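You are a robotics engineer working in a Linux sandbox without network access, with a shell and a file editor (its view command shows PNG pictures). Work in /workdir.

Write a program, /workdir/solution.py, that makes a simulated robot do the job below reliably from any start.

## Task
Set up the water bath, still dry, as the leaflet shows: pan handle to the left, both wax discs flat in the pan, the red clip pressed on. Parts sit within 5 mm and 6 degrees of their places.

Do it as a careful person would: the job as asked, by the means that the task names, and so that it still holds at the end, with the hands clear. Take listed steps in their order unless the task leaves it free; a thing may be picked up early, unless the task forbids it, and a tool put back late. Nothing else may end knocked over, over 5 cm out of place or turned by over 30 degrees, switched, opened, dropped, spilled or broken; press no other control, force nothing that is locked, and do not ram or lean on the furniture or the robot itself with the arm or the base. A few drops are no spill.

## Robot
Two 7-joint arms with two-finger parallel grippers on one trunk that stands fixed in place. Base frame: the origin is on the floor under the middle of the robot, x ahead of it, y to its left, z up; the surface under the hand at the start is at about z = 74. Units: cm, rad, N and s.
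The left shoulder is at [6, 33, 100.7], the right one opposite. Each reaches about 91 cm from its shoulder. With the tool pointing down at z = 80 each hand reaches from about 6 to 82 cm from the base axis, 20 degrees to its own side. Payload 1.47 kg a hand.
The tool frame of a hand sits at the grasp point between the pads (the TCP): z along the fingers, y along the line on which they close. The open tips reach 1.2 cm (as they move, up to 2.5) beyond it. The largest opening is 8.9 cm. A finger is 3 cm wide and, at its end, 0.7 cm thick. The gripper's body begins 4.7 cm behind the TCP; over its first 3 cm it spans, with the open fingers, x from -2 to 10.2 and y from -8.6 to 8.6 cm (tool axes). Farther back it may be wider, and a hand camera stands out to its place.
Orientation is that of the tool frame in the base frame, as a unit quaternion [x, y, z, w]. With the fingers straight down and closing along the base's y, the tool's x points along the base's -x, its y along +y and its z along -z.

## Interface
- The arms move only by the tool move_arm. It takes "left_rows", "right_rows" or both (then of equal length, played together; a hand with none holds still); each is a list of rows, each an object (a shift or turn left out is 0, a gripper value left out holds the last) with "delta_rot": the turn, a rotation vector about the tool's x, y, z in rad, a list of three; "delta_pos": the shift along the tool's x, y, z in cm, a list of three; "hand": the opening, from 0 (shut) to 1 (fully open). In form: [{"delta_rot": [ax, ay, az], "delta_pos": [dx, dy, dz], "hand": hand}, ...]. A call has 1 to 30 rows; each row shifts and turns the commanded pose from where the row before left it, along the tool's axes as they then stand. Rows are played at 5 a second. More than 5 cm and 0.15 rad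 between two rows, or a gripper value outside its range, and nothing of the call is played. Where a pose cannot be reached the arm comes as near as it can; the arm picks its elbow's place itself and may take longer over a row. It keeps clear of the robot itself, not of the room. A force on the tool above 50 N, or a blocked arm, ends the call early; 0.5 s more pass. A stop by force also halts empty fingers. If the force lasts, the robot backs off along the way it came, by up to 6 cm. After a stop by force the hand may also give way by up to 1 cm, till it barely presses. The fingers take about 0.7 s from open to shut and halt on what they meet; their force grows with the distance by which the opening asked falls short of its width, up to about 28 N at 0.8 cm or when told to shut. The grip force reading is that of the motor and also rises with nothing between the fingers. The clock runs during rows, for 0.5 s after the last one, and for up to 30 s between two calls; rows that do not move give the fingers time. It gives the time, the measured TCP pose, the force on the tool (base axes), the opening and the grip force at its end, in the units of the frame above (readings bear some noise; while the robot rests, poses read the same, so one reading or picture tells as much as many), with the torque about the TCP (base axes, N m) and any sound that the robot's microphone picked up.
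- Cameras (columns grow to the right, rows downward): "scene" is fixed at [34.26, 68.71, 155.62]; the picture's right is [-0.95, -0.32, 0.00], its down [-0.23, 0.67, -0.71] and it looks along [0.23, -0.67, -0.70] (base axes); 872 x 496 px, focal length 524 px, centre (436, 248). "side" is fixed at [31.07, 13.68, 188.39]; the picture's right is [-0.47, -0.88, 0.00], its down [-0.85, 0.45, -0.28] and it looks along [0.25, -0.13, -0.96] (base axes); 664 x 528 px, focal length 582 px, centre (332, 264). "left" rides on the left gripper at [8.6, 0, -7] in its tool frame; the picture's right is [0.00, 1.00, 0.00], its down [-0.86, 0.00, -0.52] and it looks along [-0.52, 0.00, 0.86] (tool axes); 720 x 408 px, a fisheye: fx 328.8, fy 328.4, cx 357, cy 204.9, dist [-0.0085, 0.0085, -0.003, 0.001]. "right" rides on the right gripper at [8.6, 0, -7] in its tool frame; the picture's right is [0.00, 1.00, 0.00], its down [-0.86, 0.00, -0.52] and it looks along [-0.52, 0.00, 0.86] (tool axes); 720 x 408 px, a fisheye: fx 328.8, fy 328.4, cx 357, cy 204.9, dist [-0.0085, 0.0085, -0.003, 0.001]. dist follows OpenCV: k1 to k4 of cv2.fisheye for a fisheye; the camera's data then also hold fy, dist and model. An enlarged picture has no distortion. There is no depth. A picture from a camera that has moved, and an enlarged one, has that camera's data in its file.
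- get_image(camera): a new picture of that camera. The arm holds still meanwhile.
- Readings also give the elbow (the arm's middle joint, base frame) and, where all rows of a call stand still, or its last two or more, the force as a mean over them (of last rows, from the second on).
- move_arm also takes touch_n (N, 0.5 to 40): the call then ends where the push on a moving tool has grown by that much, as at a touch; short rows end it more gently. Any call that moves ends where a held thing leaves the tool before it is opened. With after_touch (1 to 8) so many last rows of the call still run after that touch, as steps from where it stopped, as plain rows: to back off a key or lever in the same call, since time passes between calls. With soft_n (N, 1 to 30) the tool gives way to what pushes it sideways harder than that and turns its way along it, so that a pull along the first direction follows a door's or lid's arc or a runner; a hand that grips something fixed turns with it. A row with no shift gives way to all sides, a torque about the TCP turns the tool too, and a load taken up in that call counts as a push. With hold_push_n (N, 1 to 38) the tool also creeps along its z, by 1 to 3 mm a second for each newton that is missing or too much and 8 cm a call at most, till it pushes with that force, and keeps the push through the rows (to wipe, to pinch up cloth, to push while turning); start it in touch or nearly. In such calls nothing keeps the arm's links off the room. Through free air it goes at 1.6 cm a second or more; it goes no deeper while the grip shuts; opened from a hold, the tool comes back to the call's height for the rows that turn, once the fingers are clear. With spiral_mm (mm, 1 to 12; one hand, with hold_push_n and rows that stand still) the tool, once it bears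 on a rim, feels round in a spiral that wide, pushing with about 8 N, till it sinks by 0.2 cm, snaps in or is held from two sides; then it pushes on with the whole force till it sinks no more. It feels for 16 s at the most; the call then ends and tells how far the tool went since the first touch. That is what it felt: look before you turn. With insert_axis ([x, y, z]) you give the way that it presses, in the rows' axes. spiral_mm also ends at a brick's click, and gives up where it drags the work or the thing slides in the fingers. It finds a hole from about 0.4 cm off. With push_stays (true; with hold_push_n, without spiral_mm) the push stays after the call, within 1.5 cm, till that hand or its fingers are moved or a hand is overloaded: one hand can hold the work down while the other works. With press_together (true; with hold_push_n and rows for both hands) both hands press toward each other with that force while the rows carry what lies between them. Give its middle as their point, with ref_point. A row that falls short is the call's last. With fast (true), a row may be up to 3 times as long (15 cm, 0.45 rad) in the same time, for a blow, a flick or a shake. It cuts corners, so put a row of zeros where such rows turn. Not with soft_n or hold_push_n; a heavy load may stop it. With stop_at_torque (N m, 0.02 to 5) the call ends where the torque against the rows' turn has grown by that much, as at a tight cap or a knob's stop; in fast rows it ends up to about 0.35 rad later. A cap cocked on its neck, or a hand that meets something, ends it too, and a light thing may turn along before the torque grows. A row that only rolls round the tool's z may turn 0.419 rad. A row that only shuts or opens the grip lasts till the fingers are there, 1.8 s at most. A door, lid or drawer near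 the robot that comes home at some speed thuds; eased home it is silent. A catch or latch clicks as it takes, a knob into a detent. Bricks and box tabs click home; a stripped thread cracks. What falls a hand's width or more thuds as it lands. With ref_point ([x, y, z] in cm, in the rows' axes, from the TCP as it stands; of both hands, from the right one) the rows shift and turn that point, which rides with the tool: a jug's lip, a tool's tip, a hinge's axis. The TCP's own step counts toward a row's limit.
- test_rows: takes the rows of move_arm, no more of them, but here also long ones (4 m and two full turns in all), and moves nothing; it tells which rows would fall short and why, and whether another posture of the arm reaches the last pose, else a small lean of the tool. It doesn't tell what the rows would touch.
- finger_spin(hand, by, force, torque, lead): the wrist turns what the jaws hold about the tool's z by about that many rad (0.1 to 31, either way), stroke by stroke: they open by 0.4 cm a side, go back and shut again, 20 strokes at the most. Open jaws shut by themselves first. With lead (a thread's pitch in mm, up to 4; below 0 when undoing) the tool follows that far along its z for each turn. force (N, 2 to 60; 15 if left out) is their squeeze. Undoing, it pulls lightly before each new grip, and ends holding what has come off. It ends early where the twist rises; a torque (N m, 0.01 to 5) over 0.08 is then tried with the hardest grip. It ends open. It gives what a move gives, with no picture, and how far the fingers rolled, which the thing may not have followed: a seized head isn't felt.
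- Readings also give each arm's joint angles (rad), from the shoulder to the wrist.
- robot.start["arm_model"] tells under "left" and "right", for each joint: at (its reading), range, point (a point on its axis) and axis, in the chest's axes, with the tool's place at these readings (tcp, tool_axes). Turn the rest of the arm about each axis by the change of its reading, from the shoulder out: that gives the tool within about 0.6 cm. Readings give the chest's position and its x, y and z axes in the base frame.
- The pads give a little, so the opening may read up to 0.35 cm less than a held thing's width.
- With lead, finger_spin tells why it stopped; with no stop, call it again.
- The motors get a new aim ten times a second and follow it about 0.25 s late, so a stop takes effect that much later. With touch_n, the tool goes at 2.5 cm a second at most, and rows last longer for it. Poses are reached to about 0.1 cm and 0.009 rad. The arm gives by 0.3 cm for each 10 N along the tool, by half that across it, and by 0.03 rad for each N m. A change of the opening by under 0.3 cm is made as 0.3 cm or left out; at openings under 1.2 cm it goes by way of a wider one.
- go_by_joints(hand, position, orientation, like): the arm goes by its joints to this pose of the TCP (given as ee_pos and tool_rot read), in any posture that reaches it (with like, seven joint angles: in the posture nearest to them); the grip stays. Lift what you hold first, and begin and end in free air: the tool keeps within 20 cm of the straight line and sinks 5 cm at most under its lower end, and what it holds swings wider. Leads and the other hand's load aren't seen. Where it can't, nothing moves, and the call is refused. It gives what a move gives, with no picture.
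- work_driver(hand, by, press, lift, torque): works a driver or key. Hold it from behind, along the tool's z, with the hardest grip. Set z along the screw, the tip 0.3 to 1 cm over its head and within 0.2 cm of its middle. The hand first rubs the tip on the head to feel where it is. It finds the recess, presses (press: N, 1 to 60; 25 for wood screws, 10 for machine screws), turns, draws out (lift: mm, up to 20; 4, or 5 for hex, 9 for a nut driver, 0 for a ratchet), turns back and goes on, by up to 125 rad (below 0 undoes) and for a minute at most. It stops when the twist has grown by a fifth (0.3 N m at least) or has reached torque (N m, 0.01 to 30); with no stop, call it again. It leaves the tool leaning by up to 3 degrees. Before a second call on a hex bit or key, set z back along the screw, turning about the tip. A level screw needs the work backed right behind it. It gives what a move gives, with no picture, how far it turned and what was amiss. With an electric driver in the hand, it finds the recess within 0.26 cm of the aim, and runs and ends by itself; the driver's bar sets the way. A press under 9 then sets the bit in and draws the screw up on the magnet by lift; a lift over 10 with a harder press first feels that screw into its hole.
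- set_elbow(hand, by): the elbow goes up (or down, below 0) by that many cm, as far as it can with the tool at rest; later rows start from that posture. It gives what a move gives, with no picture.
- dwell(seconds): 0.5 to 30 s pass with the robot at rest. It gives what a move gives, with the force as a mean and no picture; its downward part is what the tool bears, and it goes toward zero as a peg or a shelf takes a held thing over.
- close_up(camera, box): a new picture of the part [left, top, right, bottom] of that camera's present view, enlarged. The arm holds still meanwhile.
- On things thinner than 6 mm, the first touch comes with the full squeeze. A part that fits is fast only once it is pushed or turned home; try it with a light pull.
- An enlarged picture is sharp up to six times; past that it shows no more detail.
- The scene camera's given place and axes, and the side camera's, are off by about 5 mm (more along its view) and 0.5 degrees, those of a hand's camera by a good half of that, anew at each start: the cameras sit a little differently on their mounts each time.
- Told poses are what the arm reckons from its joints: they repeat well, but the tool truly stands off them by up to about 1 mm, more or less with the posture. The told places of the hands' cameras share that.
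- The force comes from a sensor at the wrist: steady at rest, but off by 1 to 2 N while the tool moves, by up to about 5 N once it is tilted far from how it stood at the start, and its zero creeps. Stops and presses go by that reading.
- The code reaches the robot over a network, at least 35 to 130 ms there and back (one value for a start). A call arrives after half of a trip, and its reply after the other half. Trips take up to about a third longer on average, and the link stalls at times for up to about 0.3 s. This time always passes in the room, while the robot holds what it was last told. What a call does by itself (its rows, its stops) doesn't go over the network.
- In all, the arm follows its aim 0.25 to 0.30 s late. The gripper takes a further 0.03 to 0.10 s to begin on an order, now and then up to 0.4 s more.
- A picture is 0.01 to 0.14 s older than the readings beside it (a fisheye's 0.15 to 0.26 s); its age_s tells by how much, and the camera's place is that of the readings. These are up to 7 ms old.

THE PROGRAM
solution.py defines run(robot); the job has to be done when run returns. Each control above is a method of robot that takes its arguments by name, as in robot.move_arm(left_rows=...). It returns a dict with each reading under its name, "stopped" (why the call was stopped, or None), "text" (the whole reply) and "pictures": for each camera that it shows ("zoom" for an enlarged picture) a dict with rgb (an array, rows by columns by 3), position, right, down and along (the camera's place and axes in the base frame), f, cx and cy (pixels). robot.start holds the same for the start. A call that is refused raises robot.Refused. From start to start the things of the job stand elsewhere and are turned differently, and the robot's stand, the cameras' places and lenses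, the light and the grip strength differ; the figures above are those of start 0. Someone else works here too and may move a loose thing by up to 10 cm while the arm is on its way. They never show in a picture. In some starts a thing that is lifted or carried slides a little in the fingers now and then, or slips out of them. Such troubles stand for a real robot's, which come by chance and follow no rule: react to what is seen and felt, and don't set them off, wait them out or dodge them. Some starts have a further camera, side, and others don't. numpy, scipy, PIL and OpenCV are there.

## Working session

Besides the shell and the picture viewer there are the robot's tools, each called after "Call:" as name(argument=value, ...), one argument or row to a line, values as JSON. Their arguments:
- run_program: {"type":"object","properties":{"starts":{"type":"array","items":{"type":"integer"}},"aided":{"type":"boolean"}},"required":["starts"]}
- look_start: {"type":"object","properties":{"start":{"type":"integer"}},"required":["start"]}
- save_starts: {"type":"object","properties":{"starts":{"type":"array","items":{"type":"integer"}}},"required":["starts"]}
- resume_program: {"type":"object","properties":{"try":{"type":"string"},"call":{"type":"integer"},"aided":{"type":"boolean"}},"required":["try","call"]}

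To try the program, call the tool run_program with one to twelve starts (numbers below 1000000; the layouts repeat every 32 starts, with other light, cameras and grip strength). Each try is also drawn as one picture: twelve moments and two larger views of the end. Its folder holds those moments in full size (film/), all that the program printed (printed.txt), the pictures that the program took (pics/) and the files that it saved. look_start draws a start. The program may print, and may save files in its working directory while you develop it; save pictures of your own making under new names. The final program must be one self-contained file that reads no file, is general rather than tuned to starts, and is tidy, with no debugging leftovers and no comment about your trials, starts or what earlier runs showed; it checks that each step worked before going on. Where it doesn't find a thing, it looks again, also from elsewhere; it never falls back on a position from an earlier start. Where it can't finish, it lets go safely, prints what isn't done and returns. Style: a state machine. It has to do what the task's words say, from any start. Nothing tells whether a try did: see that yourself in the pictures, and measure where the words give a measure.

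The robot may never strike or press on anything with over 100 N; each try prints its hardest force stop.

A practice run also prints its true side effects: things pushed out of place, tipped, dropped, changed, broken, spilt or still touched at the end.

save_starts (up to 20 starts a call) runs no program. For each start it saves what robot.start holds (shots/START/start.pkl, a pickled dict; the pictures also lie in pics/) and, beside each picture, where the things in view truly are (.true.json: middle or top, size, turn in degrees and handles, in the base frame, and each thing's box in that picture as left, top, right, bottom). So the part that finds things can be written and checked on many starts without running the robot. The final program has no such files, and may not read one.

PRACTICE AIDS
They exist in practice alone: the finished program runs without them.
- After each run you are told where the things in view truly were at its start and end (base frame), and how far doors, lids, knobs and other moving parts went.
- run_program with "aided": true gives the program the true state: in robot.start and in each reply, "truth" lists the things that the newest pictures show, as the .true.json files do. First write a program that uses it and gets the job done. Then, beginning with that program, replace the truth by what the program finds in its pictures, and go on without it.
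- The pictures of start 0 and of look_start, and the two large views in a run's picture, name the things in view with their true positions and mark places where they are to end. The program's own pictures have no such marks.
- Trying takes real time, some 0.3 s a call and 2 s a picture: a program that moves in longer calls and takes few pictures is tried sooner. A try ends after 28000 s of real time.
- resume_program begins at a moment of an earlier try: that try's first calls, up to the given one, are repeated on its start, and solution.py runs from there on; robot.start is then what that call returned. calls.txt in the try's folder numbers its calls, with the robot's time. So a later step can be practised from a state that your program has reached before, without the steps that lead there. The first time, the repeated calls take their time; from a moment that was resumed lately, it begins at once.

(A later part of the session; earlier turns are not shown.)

```bash
cd /workdir && cat src/60_parts.py; ls runs/042_start81 | head -50; grep -v "^ " runs/042_start81/printed.txt | head -20
```

```text
# ---------------------------------------------------------------------------------------------
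# The parts, their grasps and their places
# ---------------------------------------------------------------------------------------------

@dataclass(eq=False)
class Grasp:
    """The TCP's pose in a part's frame, the width between the pads, how poor a hold it is, and
    whether it serves to seat the part or only to move it about."""
    tool: np.ndarray
    width: float
    cost: float = 0.0
    seats: bool = True


def pinches(point, across, down, width, bite, leans, spins=(0,), cost=0.0, slide=1.0, seats=True):
    """Grasps that close along `across` on a point, with the pads' lowest corner `bite` past it.
    They lean about the closing line, slide towards that corner, and spin about the part's z."""
    grasps = []
    for spin, lean, y in itertools.product(spins, leans, (across, -across)):
        z = turn(lean * DEG * across) @ down
        x = np.cross(y, z)
        dip = x @ down
        aside = np.clip(3 * dip, -slide, slide)
        depth = (bite - (PAD_CORNER - abs(aside)) * abs(dip)) / (z @ down)
        tool = pose(point - aside * x + (depth - finger_reach(width)) * z, np.column_stack([x, y, z]))
        grasps.append(Grasp(pose(R=turn(spin * EZ)) @ tool, width, cost + abs(lean) / 50, seats))
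    return grasps


def touches(point, leans):
    """Poses of the shut fingertips, with their face or their lowest corner just over a point."""
    grasps = []
    for yaw, lean in itertools.product(yaws(12), leans):
        R = tool_down(yaw, lean * DEG)
        tip = (-np.sign(lean) * (PAD_CORNER - 0.1), 0, finger_reach(0))
        grasps.append(Grasp(pose(point + 0.5 * EZ - R @ tip, R), 0, abs(lean) / 10))
    return grasps


def either_way(*leans):
    return [0] + [sign * lean for lean in leans for sign in both(1)]


def either_side(point, across, down, width, bite, leans, cost=1.0):
    """Grasps that only move a thing about, and their mirror images in y where those differ."""
    return [grasp for mirror in ((1, 1, 1), (1, -1, 1))[:1 + bool(down[1])]
            for grasp in pinches(np.multiply(point, mirror), across, unit(down) * mirror, width, bite, leans,
                                 cost=cost, slide=0, seats=False)]


POT_GRASPS = pinches((6.94, 0, 4.8), EX, -EZ, 0.44, 1.5, either_way(15, 30), yaws(24), slide=0)
TRIVET_GRASPS = (pinches((0.6, 0, 1.0), EY, -EZ, 7.58, 0.75, either_way(8, 16, 30), yaws(3), slide=0)
                 + pinches((2.92, 0, 1.0), EX, -EZ, 1.73, 0.75, either_way(10), cost=0.5, slide=0,
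                           spins=[(gap + off) * DEG for gap in (60, 180, 300) for off in either_way(10, 20)])
                 + pinches((5.6, 0, 1.0), EY, -EZ, 0.54, 0.75, either_way(15, 30, 45), yaws(3), 1.5, slide=0))
COLLAR_GRASPS = pinches((5.85, 0, 0.9), EX, -EZ, 3.49, 0.65, either_way(8, 16), yaws(24), slide=0)
PAN_GRASPS = (pinches((4.13, 0, 7.2), unit(EX - 0.078 * EZ), unit(-EZ - 0.078 * EX), 0.6, 1.4,
                      either_way(15, 30, 45), yaws(24), slide=0)
              + pinches((-7.8, 0, 7.8), EY, -EZ, 1.74, 1.3, either_way(15, 30, 45), cost=1.5, slide=0)
              + either_side((-7.8, 0, 7.82), EZ, EY, 1.37, 1.2, either_way(15, 30))
              + either_side((TAB_X, 1.0, 10.1), EX, (0, 1, -0.45), 0.3, 0, either_way(10)))
DISC_GRASPS = (pinches((0, 0, 1.1), EX, -EZ, 5.18, 0.7, either_way(4, 8), yaws(8, np.pi), slide=0)
               + pinches((0, 0, 1.1), EX, -EZ, 5.18, 0.8, either_way(16, 30, 45)[1:], yaws(8, np.pi), seats=False)
               + pinches((0, 0, 0.8), EZ, -EX, 1.6, 0.5, [0], yaws(12), 1.0, seats=False))
CLIP_GRASPS = (pinches((SLOT_X, 0, 1.5), EY, -EZ, 2.36, 0.9, either_way(10, 20, 30, 45, 60))
               + pinches((0, 0, 1.6), EX, -EZ, 3.28, 0.9, either_way(10, 20, 30, 45, 60), cost=1.5)
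               + pinches((SLOT_X, 0, 1.5), EY, -EZ, 2.36, 0.2, either_way(30), cost=2.0, slide=0, seats=False)
               + [grasp for point, across, down, width in (
                   ((0.45, 0, 1.2), EY, (1, 0, -1), 2.36), ((0.45, 0, 1.0), EY, (1, 0, 1), 2.36),
                   ((0, 0, 1.2), EX, (0, 1, -1), 3.28))
                  for grasp in either_side(point, across, down, width, 0, [0])]
               + [grasp for point, across, down, width in (
                   ((0, 0, 1.6), EX, EY, 3.28), ((SLOT_X, 0, 1.1), EZ, EY, 2.2),
                   ((0, 0, 1.2), EX, EZ, 3.28), ((SLOT_X, 0, 1.1), EY, EZ, 2.36),
                   ((0.6, 0, 1.1), EY, EX, 2.36), ((0.6, 0, 1.1), EZ, EX, 2.2))
                  for grasp in either_side(point, across, down, width, 0.65, either_way(15, 30, 45, 60))
                  + either_side(point, across, down, width, -0.1, [0], 2.0)])
DIAL_GRASPS = pinches((0, 0, 0.61), EY, -EX, 3.78, 1.3, (0, -15, -25, -35, -45, -55), yaws(24), slide=0.6)
THERMOMETER_GRASPS = ([grasp for grasp in DIAL_GRASPS if grasp.tool[2, 0] < 1e-6]
                      + [grasp for z, bite, cost in ((-3.0, 1.1, 1.5), (-3.0, 0.6, 2.0), (-5.5, 0.6, 2.5))
                         for grasp in pinches((0, 0, z), EY, -EX, 0.28, bite, either_way(20, 45),
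                                              yaws(24), cost, 0, seats=False)]
                      + pinches((0, 0, 0.61), EZ, -EX, 1.22, -0.65, [0], yaws(24), 3.0, seats=False))
CLIP_TOUCHES = touches((SLOT_X, 0, CLIP_TOP), either_way(12, 24))
DISC_TOUCHES = touches((0, 0, 1.6), either_way(12, 24))
TOP_TOUCHES = touches(np.zeros(3), either_way(15, 30, 45, 60))

ANY_SPIN = yaws(24)
CLOSE_BLUR = (0.4, 0.25, 0.15, 0.08, 0.05, 0.03)


@dataclass(eq=False)
class Part:
    """A thing of the job.  Its seat lies at `offset` from its `base`, and `spins` are the turns
    about its axis that leave it as it is.  A part that `follows` is fitted to its base.

    On its way down it is clear of the rest `hover` above its seat, has `play` to the sides, which
    the camera may misjudge by `doubt`, and can no longer miss from `guided` above its seat.  It is
    let go at one of the heights `falls`, and is in its seat within a `leeway` of distance, height
    and tilt.  If it has tumbled, it may be righted by way of `halfway`.
    At first it may be on one of its `stands`; `misses` are poses at which it was sought in vain."""
    name: str
    looks: Looks
    grasps: list = ()
    spins: tuple = (0.0,)
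    base: "Part" = None
    offset: tuple = (0, 0, 0)
    follows: bool = False
    hover: float = 0.0
    play: tuple = (0.15, 0.15)
    doubt: tuple = (0.15, 0.15)
    guided: float = 0.45
    falls: tuple = (0.0,)
    leeway: tuple = (1.8, 0.4, 4 * DEG)
    halfway: tuple = ()
    stands: list = ()
    misses: list = field(default_factory=list)
    pose: np.ndarray = None
    placed: bool = False
    picks: int = 0
    adjustments: int = 0

    @property
    def shape(self):
        return self.looks.shape

    def outline(self, scale):
        return apply(self.pose, self.shape.centre + scale * (self.shape.outline - self.shape.centre))

    @property
    def top(self):
        """The point over its middle that is as high as the part."""
        return np.append(apply(self.pose, self.shape.centre)[:2], self.outline(1)[:, 2].max())

    def alike(self, T):
        return [T @ pose(R=turn(spin * EZ)) for spin in self.spins]

    def nearest_alike(self, T, other):
        return min(self.alike(T), key=lambda same: separation(same, other)[1])

    def errors(self, place):
        """By what distance and angle the part misses a place."""
        distance, angle = separation(self.pose, self.nearest_alike(place, self.pose))
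        if self.spins is ANY_SPIN:
            angle = angle_between(self.pose[:3, 2], place[:3, 2])
        elif len(self.spins) == 1:
            distance = max(distance, np.linalg.norm(apply(self.pose, self.shape.centre) - apply(place, self.shape.centre)))
        return distance, angle

    def rests_on(self, other):
        return self.placed and self.base is not None and (self.base is other or self.base.rests_on(other))

    def fit(self, starts, views, others, hold=None):
        """The best fit to some views, searching narrowly and widely from each of some poses.
        The first is the likeliest, and a spin that does not show stays as it is there."""
        def worth(fit):
            distance, angle = separation(fit.pose, starts[0])
            return fit.score * fit.count ** 0.25 * (1 - 0.03 * distance - 0.3 * angle)

        fits = [fit_shape(self.shape, start, views, others, CLOSE_BLUR[widest:], hold)
                for start in starts for widest in (3, 2, 0)]
        if self.spins is ANY_SPIN:
            R = starts[0][:3, :3]
            for fit in fits:
                fit.pose = pose(fit.pose[:3, 3], turn_onto(R[:, 2], fit.pose[:3, 2]) @ R)
        return max(fits, key=worth)

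    def settled(self, fit, views, others):
        """A fit, set level if the views bear that out as well."""
        if tilt(fit.pose) < 12 * DEG:
            level = self.fit([levelled(fit.pose, self.shape.centre)], views, others, LEVEL)
            if level.score > fit.score - 0.04 or self.base is None:
                return level
        return fit


class Scene:
    """What is known to stand where.  The parts are in the leaflet's order."""

    def __init__(self):
        self.warmer = Part("warmer", WARMER_LOOKS, placed=True)
        self.pot = Part("pot", POT_LOOKS, POT_GRASPS, yaws(2), self.warmer, (0, 0, PLATE_TOP), hover=2.0)
        self.trivet = Part("trivet", TRIVET_LOOKS, TRIVET_GRASPS, yaws(3), self.pot, (0, 0, 0.47),
                           hover=7.3, falls=(0, 0.3, 0.6, 1.2))
        self.collar = Part("collar", COLLAR_LOOKS, COLLAR_GRASPS, yaws(2), self.pot, (0, 0, 5.33), hover=2.5)
        self.pan = Part("pan", PAN_LOOKS, PAN_GRASPS, (0,), self.collar, (0, 0, -3.3), hover=6.2,
                        play=(0.25, 0.25), doubt=(0.25, 0.25))
        self.discs = [Part(f"{name} wax disc", DISC_LOOKS, DISC_GRASPS, ANY_SPIN, self.pan, (0, 0, z),
                           hover=3.0, falls=np.array([7.7, 8.2]) - z, leeway=(1.8, 0.8, 20 * DEG))
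                      for name, z in (("lower", 0.35), ("upper", 1.95))]
        self.clip = Part("clip", CLIP_LOOKS, CLIP_GRASPS, (0,), self.pan, (TAB_X - SLOT_X, 0, 8.65),
                         follows=True, hover=3.2, play=(0.025, 0.15), doubt=(0.1, 0.15), guided=1.1,
                         leeway=(0.5, 0.4, 9 * DEG), halfway=(turn(90 * DEG * EY),), stands=ON_PEG)
        self.thermometer = Part("thermometer", THERMOMETER_LOOKS, THERMOMETER_GRASPS, ANY_SPIN, self.clip,
                                (EYE_X, 0, CLIP_TOP + 1.0), follows=True, hover=8.0, play=(0.12, 0.12),
                                doubt=(0.12, 0.12), guided=4.0, leeway=(0.9, 0.4, 9 * DEG), stands=IN_BLOCK)
        self.parts = [self.pot, self.trivet, self.collar, self.pan, *self.discs, self.clip, self.thermometer]
        self.covers = {self.pot: self.collar, self.trivet: self.collar, self.discs[0]: self.discs[1],
                       self.clip: self.thermometer}
        self.leaflet = None

    @property
    def board_level(self):
        return 0.0 if self.warmer.pose is None else self.warmer.pose[2, 3]

    @property
    def table_level(self):
        return self.board_level - BOARD_THICKNESS

    def ground(self):
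        return [(shape, self.warmer.pose) for shape in (BOARD, TABLE) if self.warmer.pose is not None]

    def fixtures(self):
        if self.warmer.pose is None:
            return []
        return [(shape, self.warmer.pose) for shape in (BLOCK, PEG)] + [self.leaflet] * bool(self.leaflet)

    def things(self, without=None):
        """All that stands on the ground, as (shape, pose) pairs."""
        return self.fixtures() + [(part.shape, part.pose) for part in [self.warmer] + self.parts
                                  if part is not without and part.pose is not None]

    def let_fall(self, part):
        """Take a part that has left the fingers to lie on whatever was under it."""
        under = self.things(part) + self.ground()
        while part.pose[2, 3] > self.table_level and clearance(part.shape, part.pose, under, 1) > 0.5:
            part.pose = shifted(part.pose, -0.5 * EZ)

    def before(self, part):
        return self.parts[:self.parts.index(part)]

    def after(self, part):
        return self.parts[self.parts.index(part) + 1:]

    def things_at_turn(self, part):
        """What will stand around when all parts before this one are in their places."""
        return (self.fixtures()
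                + [(p.shape, p.pose if p.placed else self.seat(p)) for p in [self.warmer] + self.before(part)]
                + [(p.shape, p.pose) for p in self.after(part) if p.pose is not None])

    def in_turn(self, part):
        return all(earlier.placed for earlier in self.before(part))

    def in_sight(self):
        """The parts of the bath that no other covers."""
        return [part for part in self.parts if part.placed and not (part in self.covers and self.covers[part].placed)]

    def seat(self, part):
        """Where a part belongs.  Unless it follows its base, it is centred between that and the warmer."""
        base = part.base.pose if part.base.placed else self.seat(part.base)
        if not part.follows:
            aside = (self.warmer.pose[:3, 3] - base[:3, 3]) * [0.5, 0.5, 0]
            base = pose(base[:3, 3] + aside, self.warmer.pose[:3, :3])
        return base @ pose(part.offset)

    def seated(self, part):
        """Whether a part lies in its seat, if perhaps a little shifted or turned."""
        seat = self.seat(part)
        distance, angle = part.errors(seat)
        most_distance, most_height, most_tilt = part.leeway
        return (distance < most_distance and angle < 25 * DEG
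                and abs(part.pose[2, 3] - seat[2, 3]) < most_height and tilt(part.pose) < most_tilt)

    def within(self, part, most_distance, most_angle):
        distance, angle = part.errors(self.seat(part))
        return distance < most_distance and angle < most_angle
calls.txt
dev.txt
film
film.png
joints.txt
pics
printed.txt
s000_START.pkl
s002_SURVEY.pkl
s045_RECOVER.pkl
s046_SURVEY.pkl
s080_CHECK.pkl
s080_CHOOSE.pkl
s080_REVIEW.pkl
s086_CHECK.pkl
s086_CHOOSE.pkl
s086_PLAN.pkl
s093_CHECK.pkl
s093_CHOOSE.pkl
s093_PLAN.pkl
s099_PICK.pkl
s099_PLAN.pkl
s109_SET_DOWN.pkl
s115_CHECK.pkl
s115_CHOOSE.pkl
s121_PICK.pkl
s121_PLAN.pkl
s131_CARRY.pkl
s142_PLACE.pkl
s148_CHECK.pkl
s154_PICK.pkl
s154_PLAN.pkl
s164_CARRY.pkl
s170_PLACE.pkl
s176_CHECK.pkl
s182_PICK.pkl
s182_PLAN.pkl
s192_CARRY.pkl
s198_PLACE.pkl
s204_CHECK.pkl
s210_PICK.pkl
s210_PLAN.pkl
s220_CARRY.pkl
s226_PLACE.pkl
s232_CHECK.pkl
s239_PICK.pkl
s239_PLAN.pkl
s250_CARRY.pkl
s256_PLACE.pkl
s262_CHECK.pkl
survey: the warmer is not where it was
Not done: the pot is not in place; the trivet is not in place; the collar is not in place; the pan is not in place; the lower wax disc is not in place; the upper wax disc is not in place; the clip is not in place; the thermometer is not in place
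```

```bash
cd /workdir && ls runs/042_start81 | grep -v "^s[0-9]" | head -30; ls runs/042_start81/pics | head -20; cat src/40_search.py; cat dev/off.py
```

```text
calls.txt
dev.txt
film
film.png
joints.txt
pics
printed.txt
solution.py
v045_insp_warme.jpg
v086_insp_lower.jpg
v093_insp_upper.jpg
v099_insp_therm.jpg
v102_glan_therm.jpg
v109_meas_therm.jpg
v121_insp_pot.jpg
v124_glan_pot.jpg
v131_meas_pot.jpg
v134_meas_pot.jpg
v136_glan_warme.jpg
v139_meas_pot.jpg
v141_glan_warme.jpg
v145_meas_pot.jpg
v154_insp_pot.jpg
v157_glan_pot.jpg
v164_meas_pot.jpg
v167_meas_pot.jpg
v169_glan_warme.jpg
v173_meas_pot.jpg
v182_insp_pot.jpg
v185_glan_pot.jpg
000_left.json
000_left.png
000_right.json
000_right.png
000_scene.json
000_scene.png
000_side.json
000_side.png
007_zoom.json
007_zoom.png
011_zoom.json
011_zoom.png
014_zoom.json
014_zoom.png
018_zoom.json
018_zoom.png
024_zoom.json
024_zoom.png
027_zoom.json
027_zoom.png

# ---------------------------------------------------------------------------------------------
# Searching for things
# ---------------------------------------------------------------------------------------------

LEAST_WORTH, SURE_WORTH = 0.46, 0.56
DIRECTIONS = 6
TEAL, RED, MAROON, GREY, NOT_GREY = DIRECTIONS + np.arange(5)


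def ramp(value, zero, one):
    return np.clip((value - zero) / (one - zero), 0, 1)


def colour_shares(image):
    """How much each pixel is of each colour."""
    r, g, b = np.moveaxis(image + 2, -1, 0)
    grey = ramp(np.minimum(np.minimum(r, g), b) / np.maximum(np.maximum(r, g), b), 0.6, 0.78)
    return [ramp(np.minimum(g, b) / r, 1.2, 1.55), ramp(g / r, 0.62, 0.52),
            ramp(g / r, 0.82, 0.72) * ramp(b / g, 0.7, 0.8), grey, 1 - grey]


def edge_shares(image):
    """How strong an edge each pixel has, for each direction."""
    dx, dy = (cv2.Sobel(image, cv2.CV_32F, *order) / (4 * (image + 25)) for order in ((1, 0), (0, 1)))
    plain, skew = np.sum(dx * dx - dy * dy, axis=2), np.sum(2 * dx * dy, axis=2)
    power, normal = np.hypot(plain, skew), np.arctan2(skew, plain) / 2
    strength = power / (power + 0.2 ** 2)
    off = [np.abs(wrap(normal - k * np.pi / DIRECTIONS, np.pi)) for k in range(DIRECTIONS)]
    return [cv2.dilate(strength * ramp(angle, 32 * DEG, 17 * DEG), np.ones((3, 3))) for angle in off]


class Evidence:
    """Edges and colours that several views agree on, as maps of level slices through a box."""

    CELL, SLICE = 0.25, 0.4

    def __init__(self, views, low, high):
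        self.low, self.size = np.array(low), (np.subtract(high, low)[:2] / self.CELL).astype(int)
        self.sheets = [self._sheet(view, np.array(high)) for view in views]
        self.slices = {}

    def _scale(self, eye, z):
        return (eye[2] - self.low[2]) / max(eye[2] - z, 0.4 * (eye[2] - self.low[2]))

    def _sheet(self, view, high):
        """A view's maps on the floor of the box; higher slices are these, scaled about the eye."""
        foot, corners = view.eye[:2], np.array([self.low[:2], high[:2]])
        corners = np.vstack([corners, foot + (corners - foot) * self._scale(view.eye, high[2])])
        first = np.maximum(corners.min(axis=0), foot - 60)
        size = ((np.minimum(corners.max(axis=0), foot + 60) - first).clip(1) + 1).astype(int)

        def floor(per_cm):
            x, y = np.meshgrid(*[first[k] + (np.arange(size[k] * per_cm) + 0.5) / per_cm for k in (0, 1)])
            return np.stack([x, y, np.full_like(x, self.low[2])], axis=-1)

        image = sample(view.smooth, view.project(floor(8))[0])
        seen = view.sees(floor(1).reshape(-1, 3)).reshape(size[::-1]).astype(np.float32)
        maps = edge_shares(image) + colour_shares(image) + [np.ones(image.shape[:2])]
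        cells = tuple((size / self.CELL).astype(int))
        seen = cv2.resize(cv2.erode(seen, np.ones((2, 2))), cells)
        return view.eye, first, [seen * cv2.resize(m.astype(np.float32), cells, interpolation=cv2.INTER_AREA)
                                 for m in maps]

    def slice(self, index):
        if index not in self.slices:
            total = 0
            for eye, first, maps in self.sheets:
                scale = self._scale(eye, self.low[2] + index * self.SLICE)
                origin = (eye[:2] + (self.low[:2] - eye[:2]) * scale - first) / self.CELL - 0.5
                warp = np.column_stack([scale * np.eye(2), origin])
                total = total + np.array([cv2.warpAffine(
                    m, warp, tuple(self.size), flags=cv2.INTER_LINEAR | cv2.WARP_INVERSE_MAP) for m in maps])
            self.slices[index] = total[:-1] / (total[-1] + 0.15)
        return self.slices[index]

    def _cells(self, points):
        return np.rint(points / [self.CELL, self.CELL, self.SLICE]).astype(int)

    def sweep(self, template, z):
        """A template's score at each cell of the level z."""
        points, channels, weights = template
        score, (w, h) = np.zeros(self.size[::-1], np.float32), self.size
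        cells = self._cells(points + (z - self.low[2]) * EZ)
        cells[:, :2] = np.clip(cells[:, :2], -self.size, self.size)
        for (x, y, level), channel, weight in zip(cells, channels, weights):
            part = score[max(-y, 0):h - max(y, 0), max(-x, 0):w - max(x, 0)]
            part += float(weight) * self.slice(level)[channel, max(y, 0):h + min(y, 0), max(x, 0):w + min(x, 0)]
        return score

    def score(self, template, place):
        points, channels, weights = template
        return sum(weight * self.slice(level)[channel, y, x]
                   for (x, y, level), channel, weight in zip(self._cells(points + place - self.low), channels, weights)
                   if 0 <= x < self.size[0] and 0 <= y < self.size[1])

    def place(self, row, column, z):
        return np.array([self.low[0] + column * self.CELL, self.low[1] + row * self.CELL, z])


@dataclass(eq=False)
class Looks:
    """How to search for a thing.  Its `core` is swept in each of the `stances`; where that is
    only its round part, the `spins` about its axis are tried at the best places.  `paint` lists
    (colour, points that lie behind it)."""
    shape: Shape
    stances: list
    paint: list
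    core: Shape = None
    spins: tuple = (0.0,)
    spun_paint: tuple = ()
    odd_stances: tuple = ()

    def template(self, R, whole):
        """Points about the thing's origin as it shows from above, with their maps and weights."""
        shape = self.shape if whole or self.core is None else self.core
        edges = shape.edges[facing_edges(shape, shape.centre + 500 * R[2])]
        edges = edges[np.unique(np.linspace(0, len(edges) - 1, 200 if whole else 64).astype(int))]
        along = edges[:, 3:6] @ R.T
        channels = np.rint(np.arctan2(along[:, 0], -along[:, 1]) * DIRECTIONS / np.pi) % DIRECTIONS
        points, weights = [edges[:, :3]], np.full(len(edges), 0.65 / len(edges))
        paint = list(self.paint) + list(self.spun_paint) * whole
        for colour, spots in paint:
            points.append(spots)
            channels = np.append(channels, [colour] * len(spots))
            weights = np.append(weights, [0.35 / len(paint) / len(spots)] * len(spots))
        return np.vstack(points) @ R.T, channels.astype(int), weights

    def painted(self, T, views, others):
        """The share of the thing's colour that the views bear out.  Grey steel may mirror others."""
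        share = 1.0
        for colour, spots in self.paint + list(self.spun_paint):
            spots = apply(T, spots)
            seen = np.vstack([sample(view.smooth, view.project(spots)[0][None])[0, view.sees(spots, others)]
                              for view in views])
            if len(seen) and colour != NOT_GREY:
                least = 0.35 * (colour == GREY)
                share = min(share, least + (1 - least) * colour_shares(seen)[colour - DIRECTIONS].mean())
        return share


def candidates(looks, evidence, grounds, stances):
    """Rough poses, best first, of a thing whose lowest point lies at one of the `grounds`."""
    best = np.zeros(evidence.size[::-1], np.float32)
    which, tried = np.zeros(best.shape, int), []
    core = looks.core or looks.shape
    for R in stances:
        template = looks.template(R, False)
        for ground in grounds:
            z = ground - (core.outline @ R[2]).min()
            score = evidence.sweep(template, z)
            which[score > best] = len(tried)
            np.maximum(best, score, out=best)
            tried.append((R, z))
    for _ in range(24):
        row, column = np.unravel_index(best.argmax(), best.shape)
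        R, z = tried[which[row, column]]
        place = evidence.place(row, column, z)
        spun = [R @ turn(spin * EZ) for spin in looks.spins]
        if len(spun) > 1:
            R = max(spun, key=lambda S: evidence.score(looks.template(S, True), place))
        yield pose(place, R)
        cv2.circle(best, (int(column), int(row)), int(0.5 * core.radius / evidence.CELL), 0, -1)


def overlaps(shape, T, others):
    """Whether a shape at pose T would share its room with another thing."""
    return any(separation(T, place)[0] < 0.8 for other, place in others if other is shape) \
        or clearance(shape, T, others, 0) < -0.6


def search(looks, views, areas, others, hold=None, hints=(), misses=(), sure=SURE_WORTH):
    """The best fit of a thing in some views, or None.  `areas` pairs evidence with the heights
    at which the thing may lie there, `hints` are poses to try first, and `misses` are poses to
    doubt.  The search ends early with a fit that is worth more than `sure`."""
    def rounds():
        yield hints, [(shape, T) for shape, T in others if shape is looks.shape]
        for stances, (evidence, grounds) in itertools.product((looks.stances, looks.odd_stances), areas):
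            if stances:
                possible = (T for T in candidates(looks, evidence, grounds, stances)
                            if clearance(looks.shape, T, others, 0) > -1.5)
                yield itertools.islice(possible, 4), others

    best, best_worth = None, LEAST_WORTH
    for starts, solid in rounds():
        for T in starts:
            fit = fit_shape(looks.shape, T, views, others, (0.35, 0.25, 0.15, 0.1), hold)
            worth = fit.score * np.sqrt(looks.painted(fit.pose, views, others))
            worth *= 0.88 ** sum(separation(fit.pose, miss)[0] < 1 for miss in misses)
            if worth > best_worth and fit.count > 30 and not overlaps(looks.shape, fit.pose, solid):
                best, best_worth = fit, worth
        if best_worth > sure:
            break
    return best


def yaws(count, period=2 * np.pi):
    return np.arange(count) * period / count


def leaning(degrees, count):
    """Stances of a round thing whose axis leans by so many degrees, in `count` directions."""
    return [turn(yaw * EZ) @ turn(d * DEG * EY) for d in degrees for yaw in yaws(count if d % 180 else 1)]


def spots_along(a, b, count):
    return np.linspace(a, b, count)


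def spots_round(radius, z):
    return radius * ring_points(8) + z * EZ


def round_part(shape, solids):
    return Shape(shape.solids[:solids], shape.spacing, shape.marks)


CLIP_FALLS = [turn(a * DEG * axis) for a, axis in ((90, EX), (-90, EX), (180, EX), (90, EY), (-28, EY))]

WARMER_LOOKS = Looks(WARMER, [np.eye(3)], [(GREY, spots_round(4, 5.6))], round_part(WARMER, 1),
                     yaws(30, np.pi / 2) - 0.75 * np.pi)
LEAFLET_LOOKS = Looks(LEAFLET, [turn(yaw * DEG * EZ) for yaw in range(-120, -59, 2)],
                      [(GREY, spots_along((-20, 0.7, 1), (20, 0.7, 1), 9)),
                       (NOT_GREY, spots_along((-20, -1, 0), (20, -1, 0), 9))]
                      + [(NOT_GREY, spots_along((x, 0, 0), (x, 3.5, 5), 3)) for x in both(22)],
                      leaflet_shape(21, 7))
POT_LOOKS = Looks(POT, leaning((0, 7), 8), [(GREY, spots_round(4.5, 5.5))], round_part(POT, 3),
                  yaws(30, np.pi), odd_stances=leaning((16, 28), 12))
TRIVET_LOOKS = Looks(TRIVET, leaning((0, 12), 8), [(GREY, spots_round(3.2, 1.2))], round_part(TRIVET, 1),
                     yaws(30, 2 * np.pi / 3), odd_stances=leaning((25, 40, 55), 12))
COLLAR_LOOKS = Looks(COLLAR, leaning((0, 7), 8), [(GREY, spots_round(5.3, 1))], round_part(COLLAR, 2),
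                     yaws(36, np.pi), odd_stances=leaning((15, 25, 35), 12))
PAN_LOOKS = Looks(PAN, leaning((0, 10), 8), [(GREY, spots_round(2.5, 7.5))], round_part(PAN, 6), yaws(72),
                  [(MAROON, spots_along((-13.5, 0, 7.9), (-6.5, 0, 7.9), 8))],
                  leaning((22, 34, 46, 58, 72), 24) + leaning((86,), 48))
DISC_LOOKS = Looks(DISC, leaning((0, 27), 8), [(TEAL, spots_round(1.9, 0.9))],
                   odd_stances=leaning((55, 88), 16))
CLIP_LOOKS = Looks(CLIP, [turn(yaw * EZ) for yaw in yaws(24)],
                   [(RED, np.array([(0.9, -0.8, 1.6), (0.9, 0.8, 1.6), (0.9, 0, 0.6), (1.3, 0, 1.8),
                                    (0, -0.4, 1.7), (0, 0.4, 1.7), (-1.4, 0, 1.7)]))],
                   odd_stances=[turn(yaw * EZ) @ R for R in CLIP_FALLS for yaw in yaws(24)])
THERMOMETER_LOOKS = Looks(THERMOMETER, leaning((90,), 90),
                          [(GREY, spots_along((0, 0, -6.8), (0, 0, -0.5), 8)), (GREY, spots_round(1, 0.6))]
                          + [(NOT_GREY, spots_along((0, y, -7), (0, y, -2), 5)) for y in both(0.8)],
                          odd_stances=leaning((180,), 1) + leaning((66, 77), 72))

from lib import *
from types import SimpleNamespace as NS
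_h=open('/workdir/dev/h.py').read()
exec(_h[_h.index('def snap'):_h.index('def staged')])
def load_job(f):
    d=pickle.load(open(f,'rb')); job=Job(NS(start=d['start'],Refused=Exception)); restore(job,d)
    for a in job.worker.arms:
        q=a.chain.solve([a.aim])[0][0]
        a.reading=dict(a.reading,**{a.side+'_ee_pos':a.aim[:3,3],a.side+'_tool_rot':Rotation.from_matrix(a.aim[:3,:3]).as_quat(),a.side+'_joint angles':q})
    return job
def load_views(f):
    d=pickle.load(open(f,'rb'))
    d['V']=[View(v,v['camera'],[(fingers_shape(d['gap']),v['tool'])]) for v in d['views']]
    return d
```

```bash
cd /workdir && cat src/30_edges.py src/20_shapes.py
```

```text
# ---------------------------------------------------------------------------------------------
# Fitting shapes to pictures
# ---------------------------------------------------------------------------------------------

class View:
    """An undistorted picture, the pose of its camera and what is known to stand in its way."""

    def __init__(self, picture, camera, covers=()):
        self.f, self.centre = picture["f"], np.array([picture["cx"], picture["cy"]]) - 0.5
        self.camera, self.covers = camera, list(covers)
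        self.rgb = picture["rgb"]
        self.size = np.array(self.rgb.shape[1::-1])
        self.smooth = cv2.GaussianBlur(self.rgb.astype(np.float32), (0, 0), 0.8)

    @property
    def eye(self):
        return self.camera[:3, 3]

    def project(self, points):
        """Pixels and depths of points of the base frame."""
        local = (points - self.eye) @ self.camera[:3, :3]
        depth = np.maximum(local[..., 2], 1e-3)
        return self.centre + self.f * local[..., :2] / depth[..., None], depth

    def rays(self, pixels):
        flat = (np.asarray(pixels, float) - self.centre) / self.f
        local = np.concatenate([flat, np.ones(flat.shape[:-1] + (1,))], axis=-1)
        return unit(local @ self.camera[:3, :3].T)

    def on_level(self, pixels, z):
        rays = self.rays(pixels)
        return self.eye + rays * ((z - self.eye[2]) / np.minimum(rays[..., 2:], -1e-3))

    def holds(self, pixels, border=3):
        return np.all((pixels > border) & (pixels < self.size - 1 - border), axis=-1)

    def sees(self, points, others=()):
        """Which points lie in the picture with nothing in front of them."""
        seen = self.holds(self.project(points)[0])
        seen[seen] = in_sight(points[seen], self.eye, self.covers + list(others))
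        return seen


def in_sight(points, eye, things):
    """Which points none of the things hides from an eye."""
    seen = np.ones(len(points), bool)
    for shape, T in things:
        back = inverse(T)
        seen[seen] = ~shape.blocks(apply(back, points[seen]), apply(back, eye), 0.05)
    return seen


def sample(image, pixels):
    pixels = pixels.astype(np.float32)
    return cv2.remap(image, pixels[..., 0], pixels[..., 1], cv2.INTER_LINEAR,
                     borderMode=cv2.BORDER_REPLICATE)


def facing_edges(shape, eye):
    """Indices of the edge samples of a shape that show from a point of its own frame."""
    edges = shape.edges
    sight = unit(eye - edges[:, :3])
    front_a = np.sum(sight * edges[:, 6:9], axis=1) > 0
    front_b = np.sum(sight * edges[:, 9:12], axis=1) > 0
    end_on = np.abs(np.sum(sight * edges[:, 3:6], axis=1)) > 0.97
    index = np.flatnonzero(((front_a != front_b) | (front_a & (edges[:, 12] > 0))) & ~end_on)
    return index[~shape.blocks(edges[index, :3], eye, -0.02)]


def visible_edges(shape, T, view, others=()):
    """Indices of the edge samples of a shape at pose T that show in a view."""
    index = facing_edges(shape, apply(inverse(T), view.eye))
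    return index[view.sees(apply(T, shape.edges[index, :3]), others)]


def project_edges(edges, T, view):
    """Points, pixels, the edges' normals in the picture, and depths."""
    points = apply(T, edges[:, :3])
    pixels, depth = view.project(points)
    ahead = view.project(points + 0.01 * edges[:, 3:6] @ T[:3, :3].T)[0]
    along = unit(ahead - pixels)
    return points, pixels, along[:, ::-1] * [-1, 1], depth


def find_steps(view, pixels, normals, reach):
    """Steps of colour along each normal: their offsets in pixels and weights from 0 to 1."""
    offsets = np.arange(-reach - 2, reach + 3)
    along = normals[:, ::-1] * [1, -1]
    line = pixels[:, None] + offsets[None, :, None] * normals[:, None]
    profile = sum(sample(view.smooth, line + k * along[:, None]) for k in (-3, -1.5, 0, 1.5, 3)) / 5
    rise = profile[:, 2:] - profile[:, :-2]
    slope = np.linalg.norm(rise, axis=2)
    contrast = np.linalg.norm(rise[:, 1:-1] / (profile[:, 2:-2] + 25), axis=2)
    before, here, after = slope[:, :-2], slope[:, 1:-1], slope[:, 2:]
    peak = (here > before) & (here >= after)
    where = offsets[2:-2] + 0.5 * (before - after) / np.minimum(before - 2 * here + after, -1e-6)
    weight = np.where(peak, contrast ** 2 / (contrast ** 2 + 0.09 ** 2), 0)
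    return np.where(peak, where, 0), weight


def pixel_rates(view, points, normals, depth, about):
    """How far each edge moves along its normal for a shift and a turn about a point."""
    flat = (view.project(points)[0] - view.centre) / view.f
    local = np.column_stack([normals, -np.sum(normals * flat, axis=1)]) * (view.f / depth)[:, None]
    rate = local @ view.camera[:3, :3].T
    return np.hstack([rate, np.cross(points - about, rate)])


def match(where, weight, shift, sigma):
    """For each sample, the miss to the steps near it and how much to trust that."""
    miss = where - shift[:, None]
    near = weight * np.exp(-0.5 * (miss / sigma[:, None]) ** 2)
    total = near.sum(axis=1)
    return (near * miss).sum(axis=1) / (total + 1e-9), total / (total + 0.15), near.max(axis=1)


FREE = np.diag([1, 1, 1, 5, 5, 5.0])
LEVEL = np.diag([1, 1, 1, 1e8, 1e8, 5.0])
SLIDING = np.diag([1, 1, 1e6, 1e8, 1e8, 5.0])
SHIFTING = np.diag([1, 1, 1e6, 1e9, 1e9, 1e9])
IN_FINGERS = np.diag([1, 100, 1, 300, 5, 300.0])


@dataclass
class Fit:
    pose: np.ndarray
    score: float = 0.0
    count: int = 0
    scores: list = field(default_factory=list)
    spread: float = np.inf


def fit_shape(shape, start, views, others=(), blur=(0.4, 0.2, 0.1, 0.05, 0.03), hold=None):
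    """Move a shape from `start` till its edges lie on those of the views.  `blur` lists the
    shrinking search widths in cm; `hold` is a 6 x 6 stiffness that ties the pose to `start`."""
    T = start
    about = apply(start, shape.centre)
    hold = FREE if hold is None else hold
    normal = hold
    for width in blur:
        batches = []
        for view in views:
            index = visible_edges(shape, T, view, others)
            if len(index) >= 5:
                points, pixels, normals, depth = project_edges(shape.edges[index], T, view)
                sigma = np.maximum(width * view.f / depth, 0.9)
                steps = find_steps(view, pixels, normals, int(min(3 * sigma.max() + 1, 70)))
                batches.append((pixel_rates(view, points, normals, depth, about), sigma, *steps))
        if not batches:
            return Fit(T)
        moved = T @ inverse(start)
        gone = np.concatenate([apply(moved, about) - about, rotvec(moved[:3, :3])])
        step = np.zeros(6)
        for _ in range(7):
            normal, right = hold.astype(float), -hold @ (gone + step)
            for rates, sigma, where, weight in batches:
                miss, trust, _ = match(where, weight, rates @ step, sigma)
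                weighted = rates.T * (0.25 * trust / sigma ** 2)
                normal, right = normal + weighted @ rates, right + weighted @ miss
            step = step + 1.4 * np.linalg.solve(normal, right)
        T = nudged(T, step, about)
    fit = rate_shape(shape, T, views, others)
    fit.spread = np.sqrt(np.linalg.eigvalsh(np.linalg.inv(normal)[:3, :3])[-1])
    return fit


def rate_shape(shape, T, views, others=(), width=0.04):
    """The share of a shape's visible edges that the views bear out."""
    fit, total = Fit(T), 0.0
    for view in views:
        index = visible_edges(shape, T, view, others)
        if len(index) < 5:
            fit.scores.append(np.nan)
            continue
        _, pixels, normals, depth = project_edges(shape.edges[index], T, view)
        sigma = np.maximum(width * view.f / depth, 1.0)
        steps = find_steps(view, pixels, normals, int(min(3 * sigma.max() + 1, 70)))
        support = match(*steps, np.zeros(len(index)), sigma)[2]
        fit.scores.append(support.mean())
        fit.count += len(index)
        total += support.sum()
    fit.score = total / max(fit.count, 1)
    return fit


# ---------------------------------------------------------------------------------------------
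# The things and the hand.  A part's origin is the middle of its foot.  In the finished bath all
# parts have the warmer's axes: x to the robot's right, y away from it.
# ---------------------------------------------------------------------------------------------

PLATE_TOP, BOARD_THICKNESS = 5.75, 1.3
PAN_FLARE, TAB_X, TAB_TOP = 0.087, 4.635, 10.2
SLOT_X, EYE_X, CLIP_TOP = 0.962, -0.83, 2.2
STEM_LENGTH = 7.6

WARMER = Shape([Tube(0, 6.43, 4.9, PLATE_TOP - 0.1, rims="ot", sides=False),
                box(both(7.47), both(7.47), (0.53, 4.92), "outline", bevel=0.5),
                box((2.4, 4.5), (-8.8, -7.4), (1.4, 3.5), "none")], 0.5)
BOARD = Shape([box(both(38), (-17, 15), (-BOARD_THICKNESS, 0))], 1.0)
TABLE = Shape([box(both(90), (-21, 60), (-9, -BOARD_THICKNESS), "none")])
BLOCK = Shape([box((12, 15), (8, 11), (0, 4.6))], 0.2)
PEG = Shape([box((14.35, 14.65), (0.8, 2.2), (0, 1.9))], 0.1)
ON_PEG = [pose((14.5 - SLOT_X, 1.5, 0.65))]
IN_BLOCK = [pose((13.6, 9.4, STEM_LENGTH + z)) for z in (0.3, 0.9, 1.5)]


def leaflet_shape(half_width, height=26.5):
    """The leaning leaflet; its origin is the middle of its front lower edge."""
    depth = 0.71 * height
    face = [(x, y, z) for x in both(half_width) for y, z in ((0, 0), (depth, height))]
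    return Shape([Hull(face + [(x, depth + 1, 0) for x in both(half_width)], "outline")], 1.0)


LEAFLET = leaflet_shape(21)
LEAFLET_ROOM, LEAFLET_ROOM_PLACE = leaflet_shape(38), pose((0, 16, -BOARD_THICKNESS))

POT = Shape([Tube(6.9, 7.16, 5.7, 5.92, rims="ot it", sides=False),
             Tube(6.9, 7.05, 0.5, 5.7, rims=""),
             Tube(0, 6.9, 0, 0.25, rims="", sides=False)]
            + [box(both(1.54), (s * 7.0, s * 8.73), (3.75, 5.1), "outline", bevel=0.15)
               for s in both(1)], 0.5)
TRIVET = Shape([Tube(2.575, 3.79, 0, 1.62)]
               + [box((3.5, 6.5), both(0.27), (0, 1.6), yaw=k * 120 * DEG) for k in range(3)], 0.3)
COLLAR = Shape([Tube(4.58, 7.6, 0.8, 1.04, rims="ot it", sides=False),
                Tube(6.2, 6.7, 0, 0.8, rims="", sides=False)]
               + [Tube(0, 0.78, 1.04, 2.72, at=(0, s * 6.4), rims="ot") for s in both(1)], 0.4,
               marks=[Tube(4.39, 5, 0.75, 1, rims="ib", sides=False)])
PAN = Shape([Tube(4.23, 4.48, 8.2, 8.41, rims="ot it", sides=False),
             Tube(0, 3.7, 0, 0.22, rims="", sides=False)]
            + [Tube(3.6 + PAN_FLARE * z, 3.73 + PAN_FLARE * z, z, z + 2, rims="", sides=False)
               for z in (0.3, 2.3, 4.3, 6.2)]
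            + [Hull(np.vstack([box_corners((4.487, 4.783), both(0.68), (7.1, TAB_TOP - 0.18)),
                               box_corners((4.487, 4.783), both(0.5), (TAB_TOP,))])),
               box((-14.45, -5.83), both(0.87), (7.14, 8.51), "outline", bevel=0.25),
               box((-6, -4.3), both(0.59), (7.75, 7.98))], 0.25,
            marks=[Hull(np.vstack([3.75 * ring_points(48), 4.48 * ring_points(48) + 8.41 * EZ]), "outline"),
                   Tube(3.57, 5, 0.27, 1, rims="ib", sides=False)])
DISC = Shape([Tube(0, 2.6, 0.15, 1.45, sides=False), Tube(0, 2.45, 0, 1.6, sides=False)], 0.3)
CLIP = Shape([box((0.274, 1.65), both(1.18), (0, CLIP_TOP)),
              prism([(x, s * y) for x, y in ((0.32, 0.8), (-1.23, 0.8), (-1.63, 0.4))
                     for s in both(1)], 1.03, CLIP_TOP + 0.03)], 0.12,
             marks=[Tube(0, 0.47, 1, CLIP_TOP + 0.03, at=(EYE_X, 0), rims="ot", sides=False)])
THERMOMETER = Shape([Tube(0, 1.89, 0, 1.22), Tube(0, 0.42, -1.0, 0.02, rims=""),
                     Tube(0, 0.14, 0.5 - STEM_LENGTH, -0.5, rims=""),
                     Hull(np.vstack([0.14 * ring_points(12) + (0.5 - STEM_LENGTH) * EZ,
                                     [-STEM_LENGTH * EZ]]), "outline")], 0.2)

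FULL_GAP, PAD_CORNER = 8.9, 1.4
CAMERA_MOUNT = pose((8.625, 0, -7.09), turn(-31.144 * DEG * EY) @ turn(90 * DEG * EZ))
HAND_BODY = Hull(np.vstack([box_corners(both(2.3), both(5.05), (-4.7,)),
                            box_corners(both(3.8), both(5.05), (-16,))]), "none")
WRIST = [box((-5.8, -3.3), both(1.6), (-12, -8.2), "none"),
         Hull(apply(CAMERA_MOUNT, box_corners(both(1.5), both(1.5), (-2.9, 0.2))), "none"),
         Hull(np.vstack([box_corners((3, 4), both(0.7), (-13.2, -11.6)),
                         box_corners((8.5, 10), both(0.7), (-10, -8.2))]), "none"),
         Tube(0, 4.8, -21, -15, rims="", sides=False),
         prism(10 * ring_points(8)[:, :2], -30, -20, "none")]


def finger_reach(gap):
    """How far the fingertips stand beyond the TCP at an opening."""
    return np.sqrt(5.5 ** 2 - (gap / 2 - 0.9) ** 2) - 3.04


def finger_solids(gap, side):
    y, tip = gap / 2, finger_reach(gap)

    def slab(half_outline, y0, y1):
        return Hull([(s * x, side * (y + dy), tip - depth) for x, depth in half_outline
                     for s in both(1) for dy in (y0, y1)], "outline")

    def link(joints, radius, half_width, shows):
        return Hull([(x, side * (cy + a), cz + b) for x in both(half_width) for cy, cz in joints
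                     for a, b, _ in radius * ring_points(12)], shows)

    pivot = (y + 2.6, tip - 6.05)
    inner_pivot = (y + 1.09, tip - 4.58)
    swing = unit(np.subtract(pivot, (3.5, -9.09)))
    knuckle = pivot + 1.6 * swing[::-1] * [1, -1] - 0.5 * swing
    return [slab([(1.57, 3.99), (1.57, 0.37), (1.46, 0.11), (1.2, 0)], 0.2, 0.69),
            slab([(1.545, 3.86), (1.545, 0.33), (1.3, 0.09)], 0.01, 0.2),
            slab([(0.73, 4.2), (0.73, 1.38), (0.63, 1.01), (0.37, 0.75), (0, 0.65)], 0.69, 1.4),
            link([inner_pivot, (2, -7.59)], 0.6, 1.32, "outline"),
            link([inner_pivot, pivot], 0.68, 0.9, "none"),
            link([pivot, knuckle, (4.5, -9.09)], 0.7, 0.7, "none")]


@lru_cache(maxsize=None)
def _hand_shape(gap, whole):
    return Shape(finger_solids(gap, 1) + finger_solids(gap, -1) + [HAND_BODY] + WRIST * whole, 0.15)


def fingers_shape(gap):
    """What the hand's own camera can see of it."""
    return _hand_shape(round(float(gap), 2), False)


def hand_shape(gap):
    """All that must keep clear of things."""
    return _hand_shape(round(float(gap), 1), True)
```

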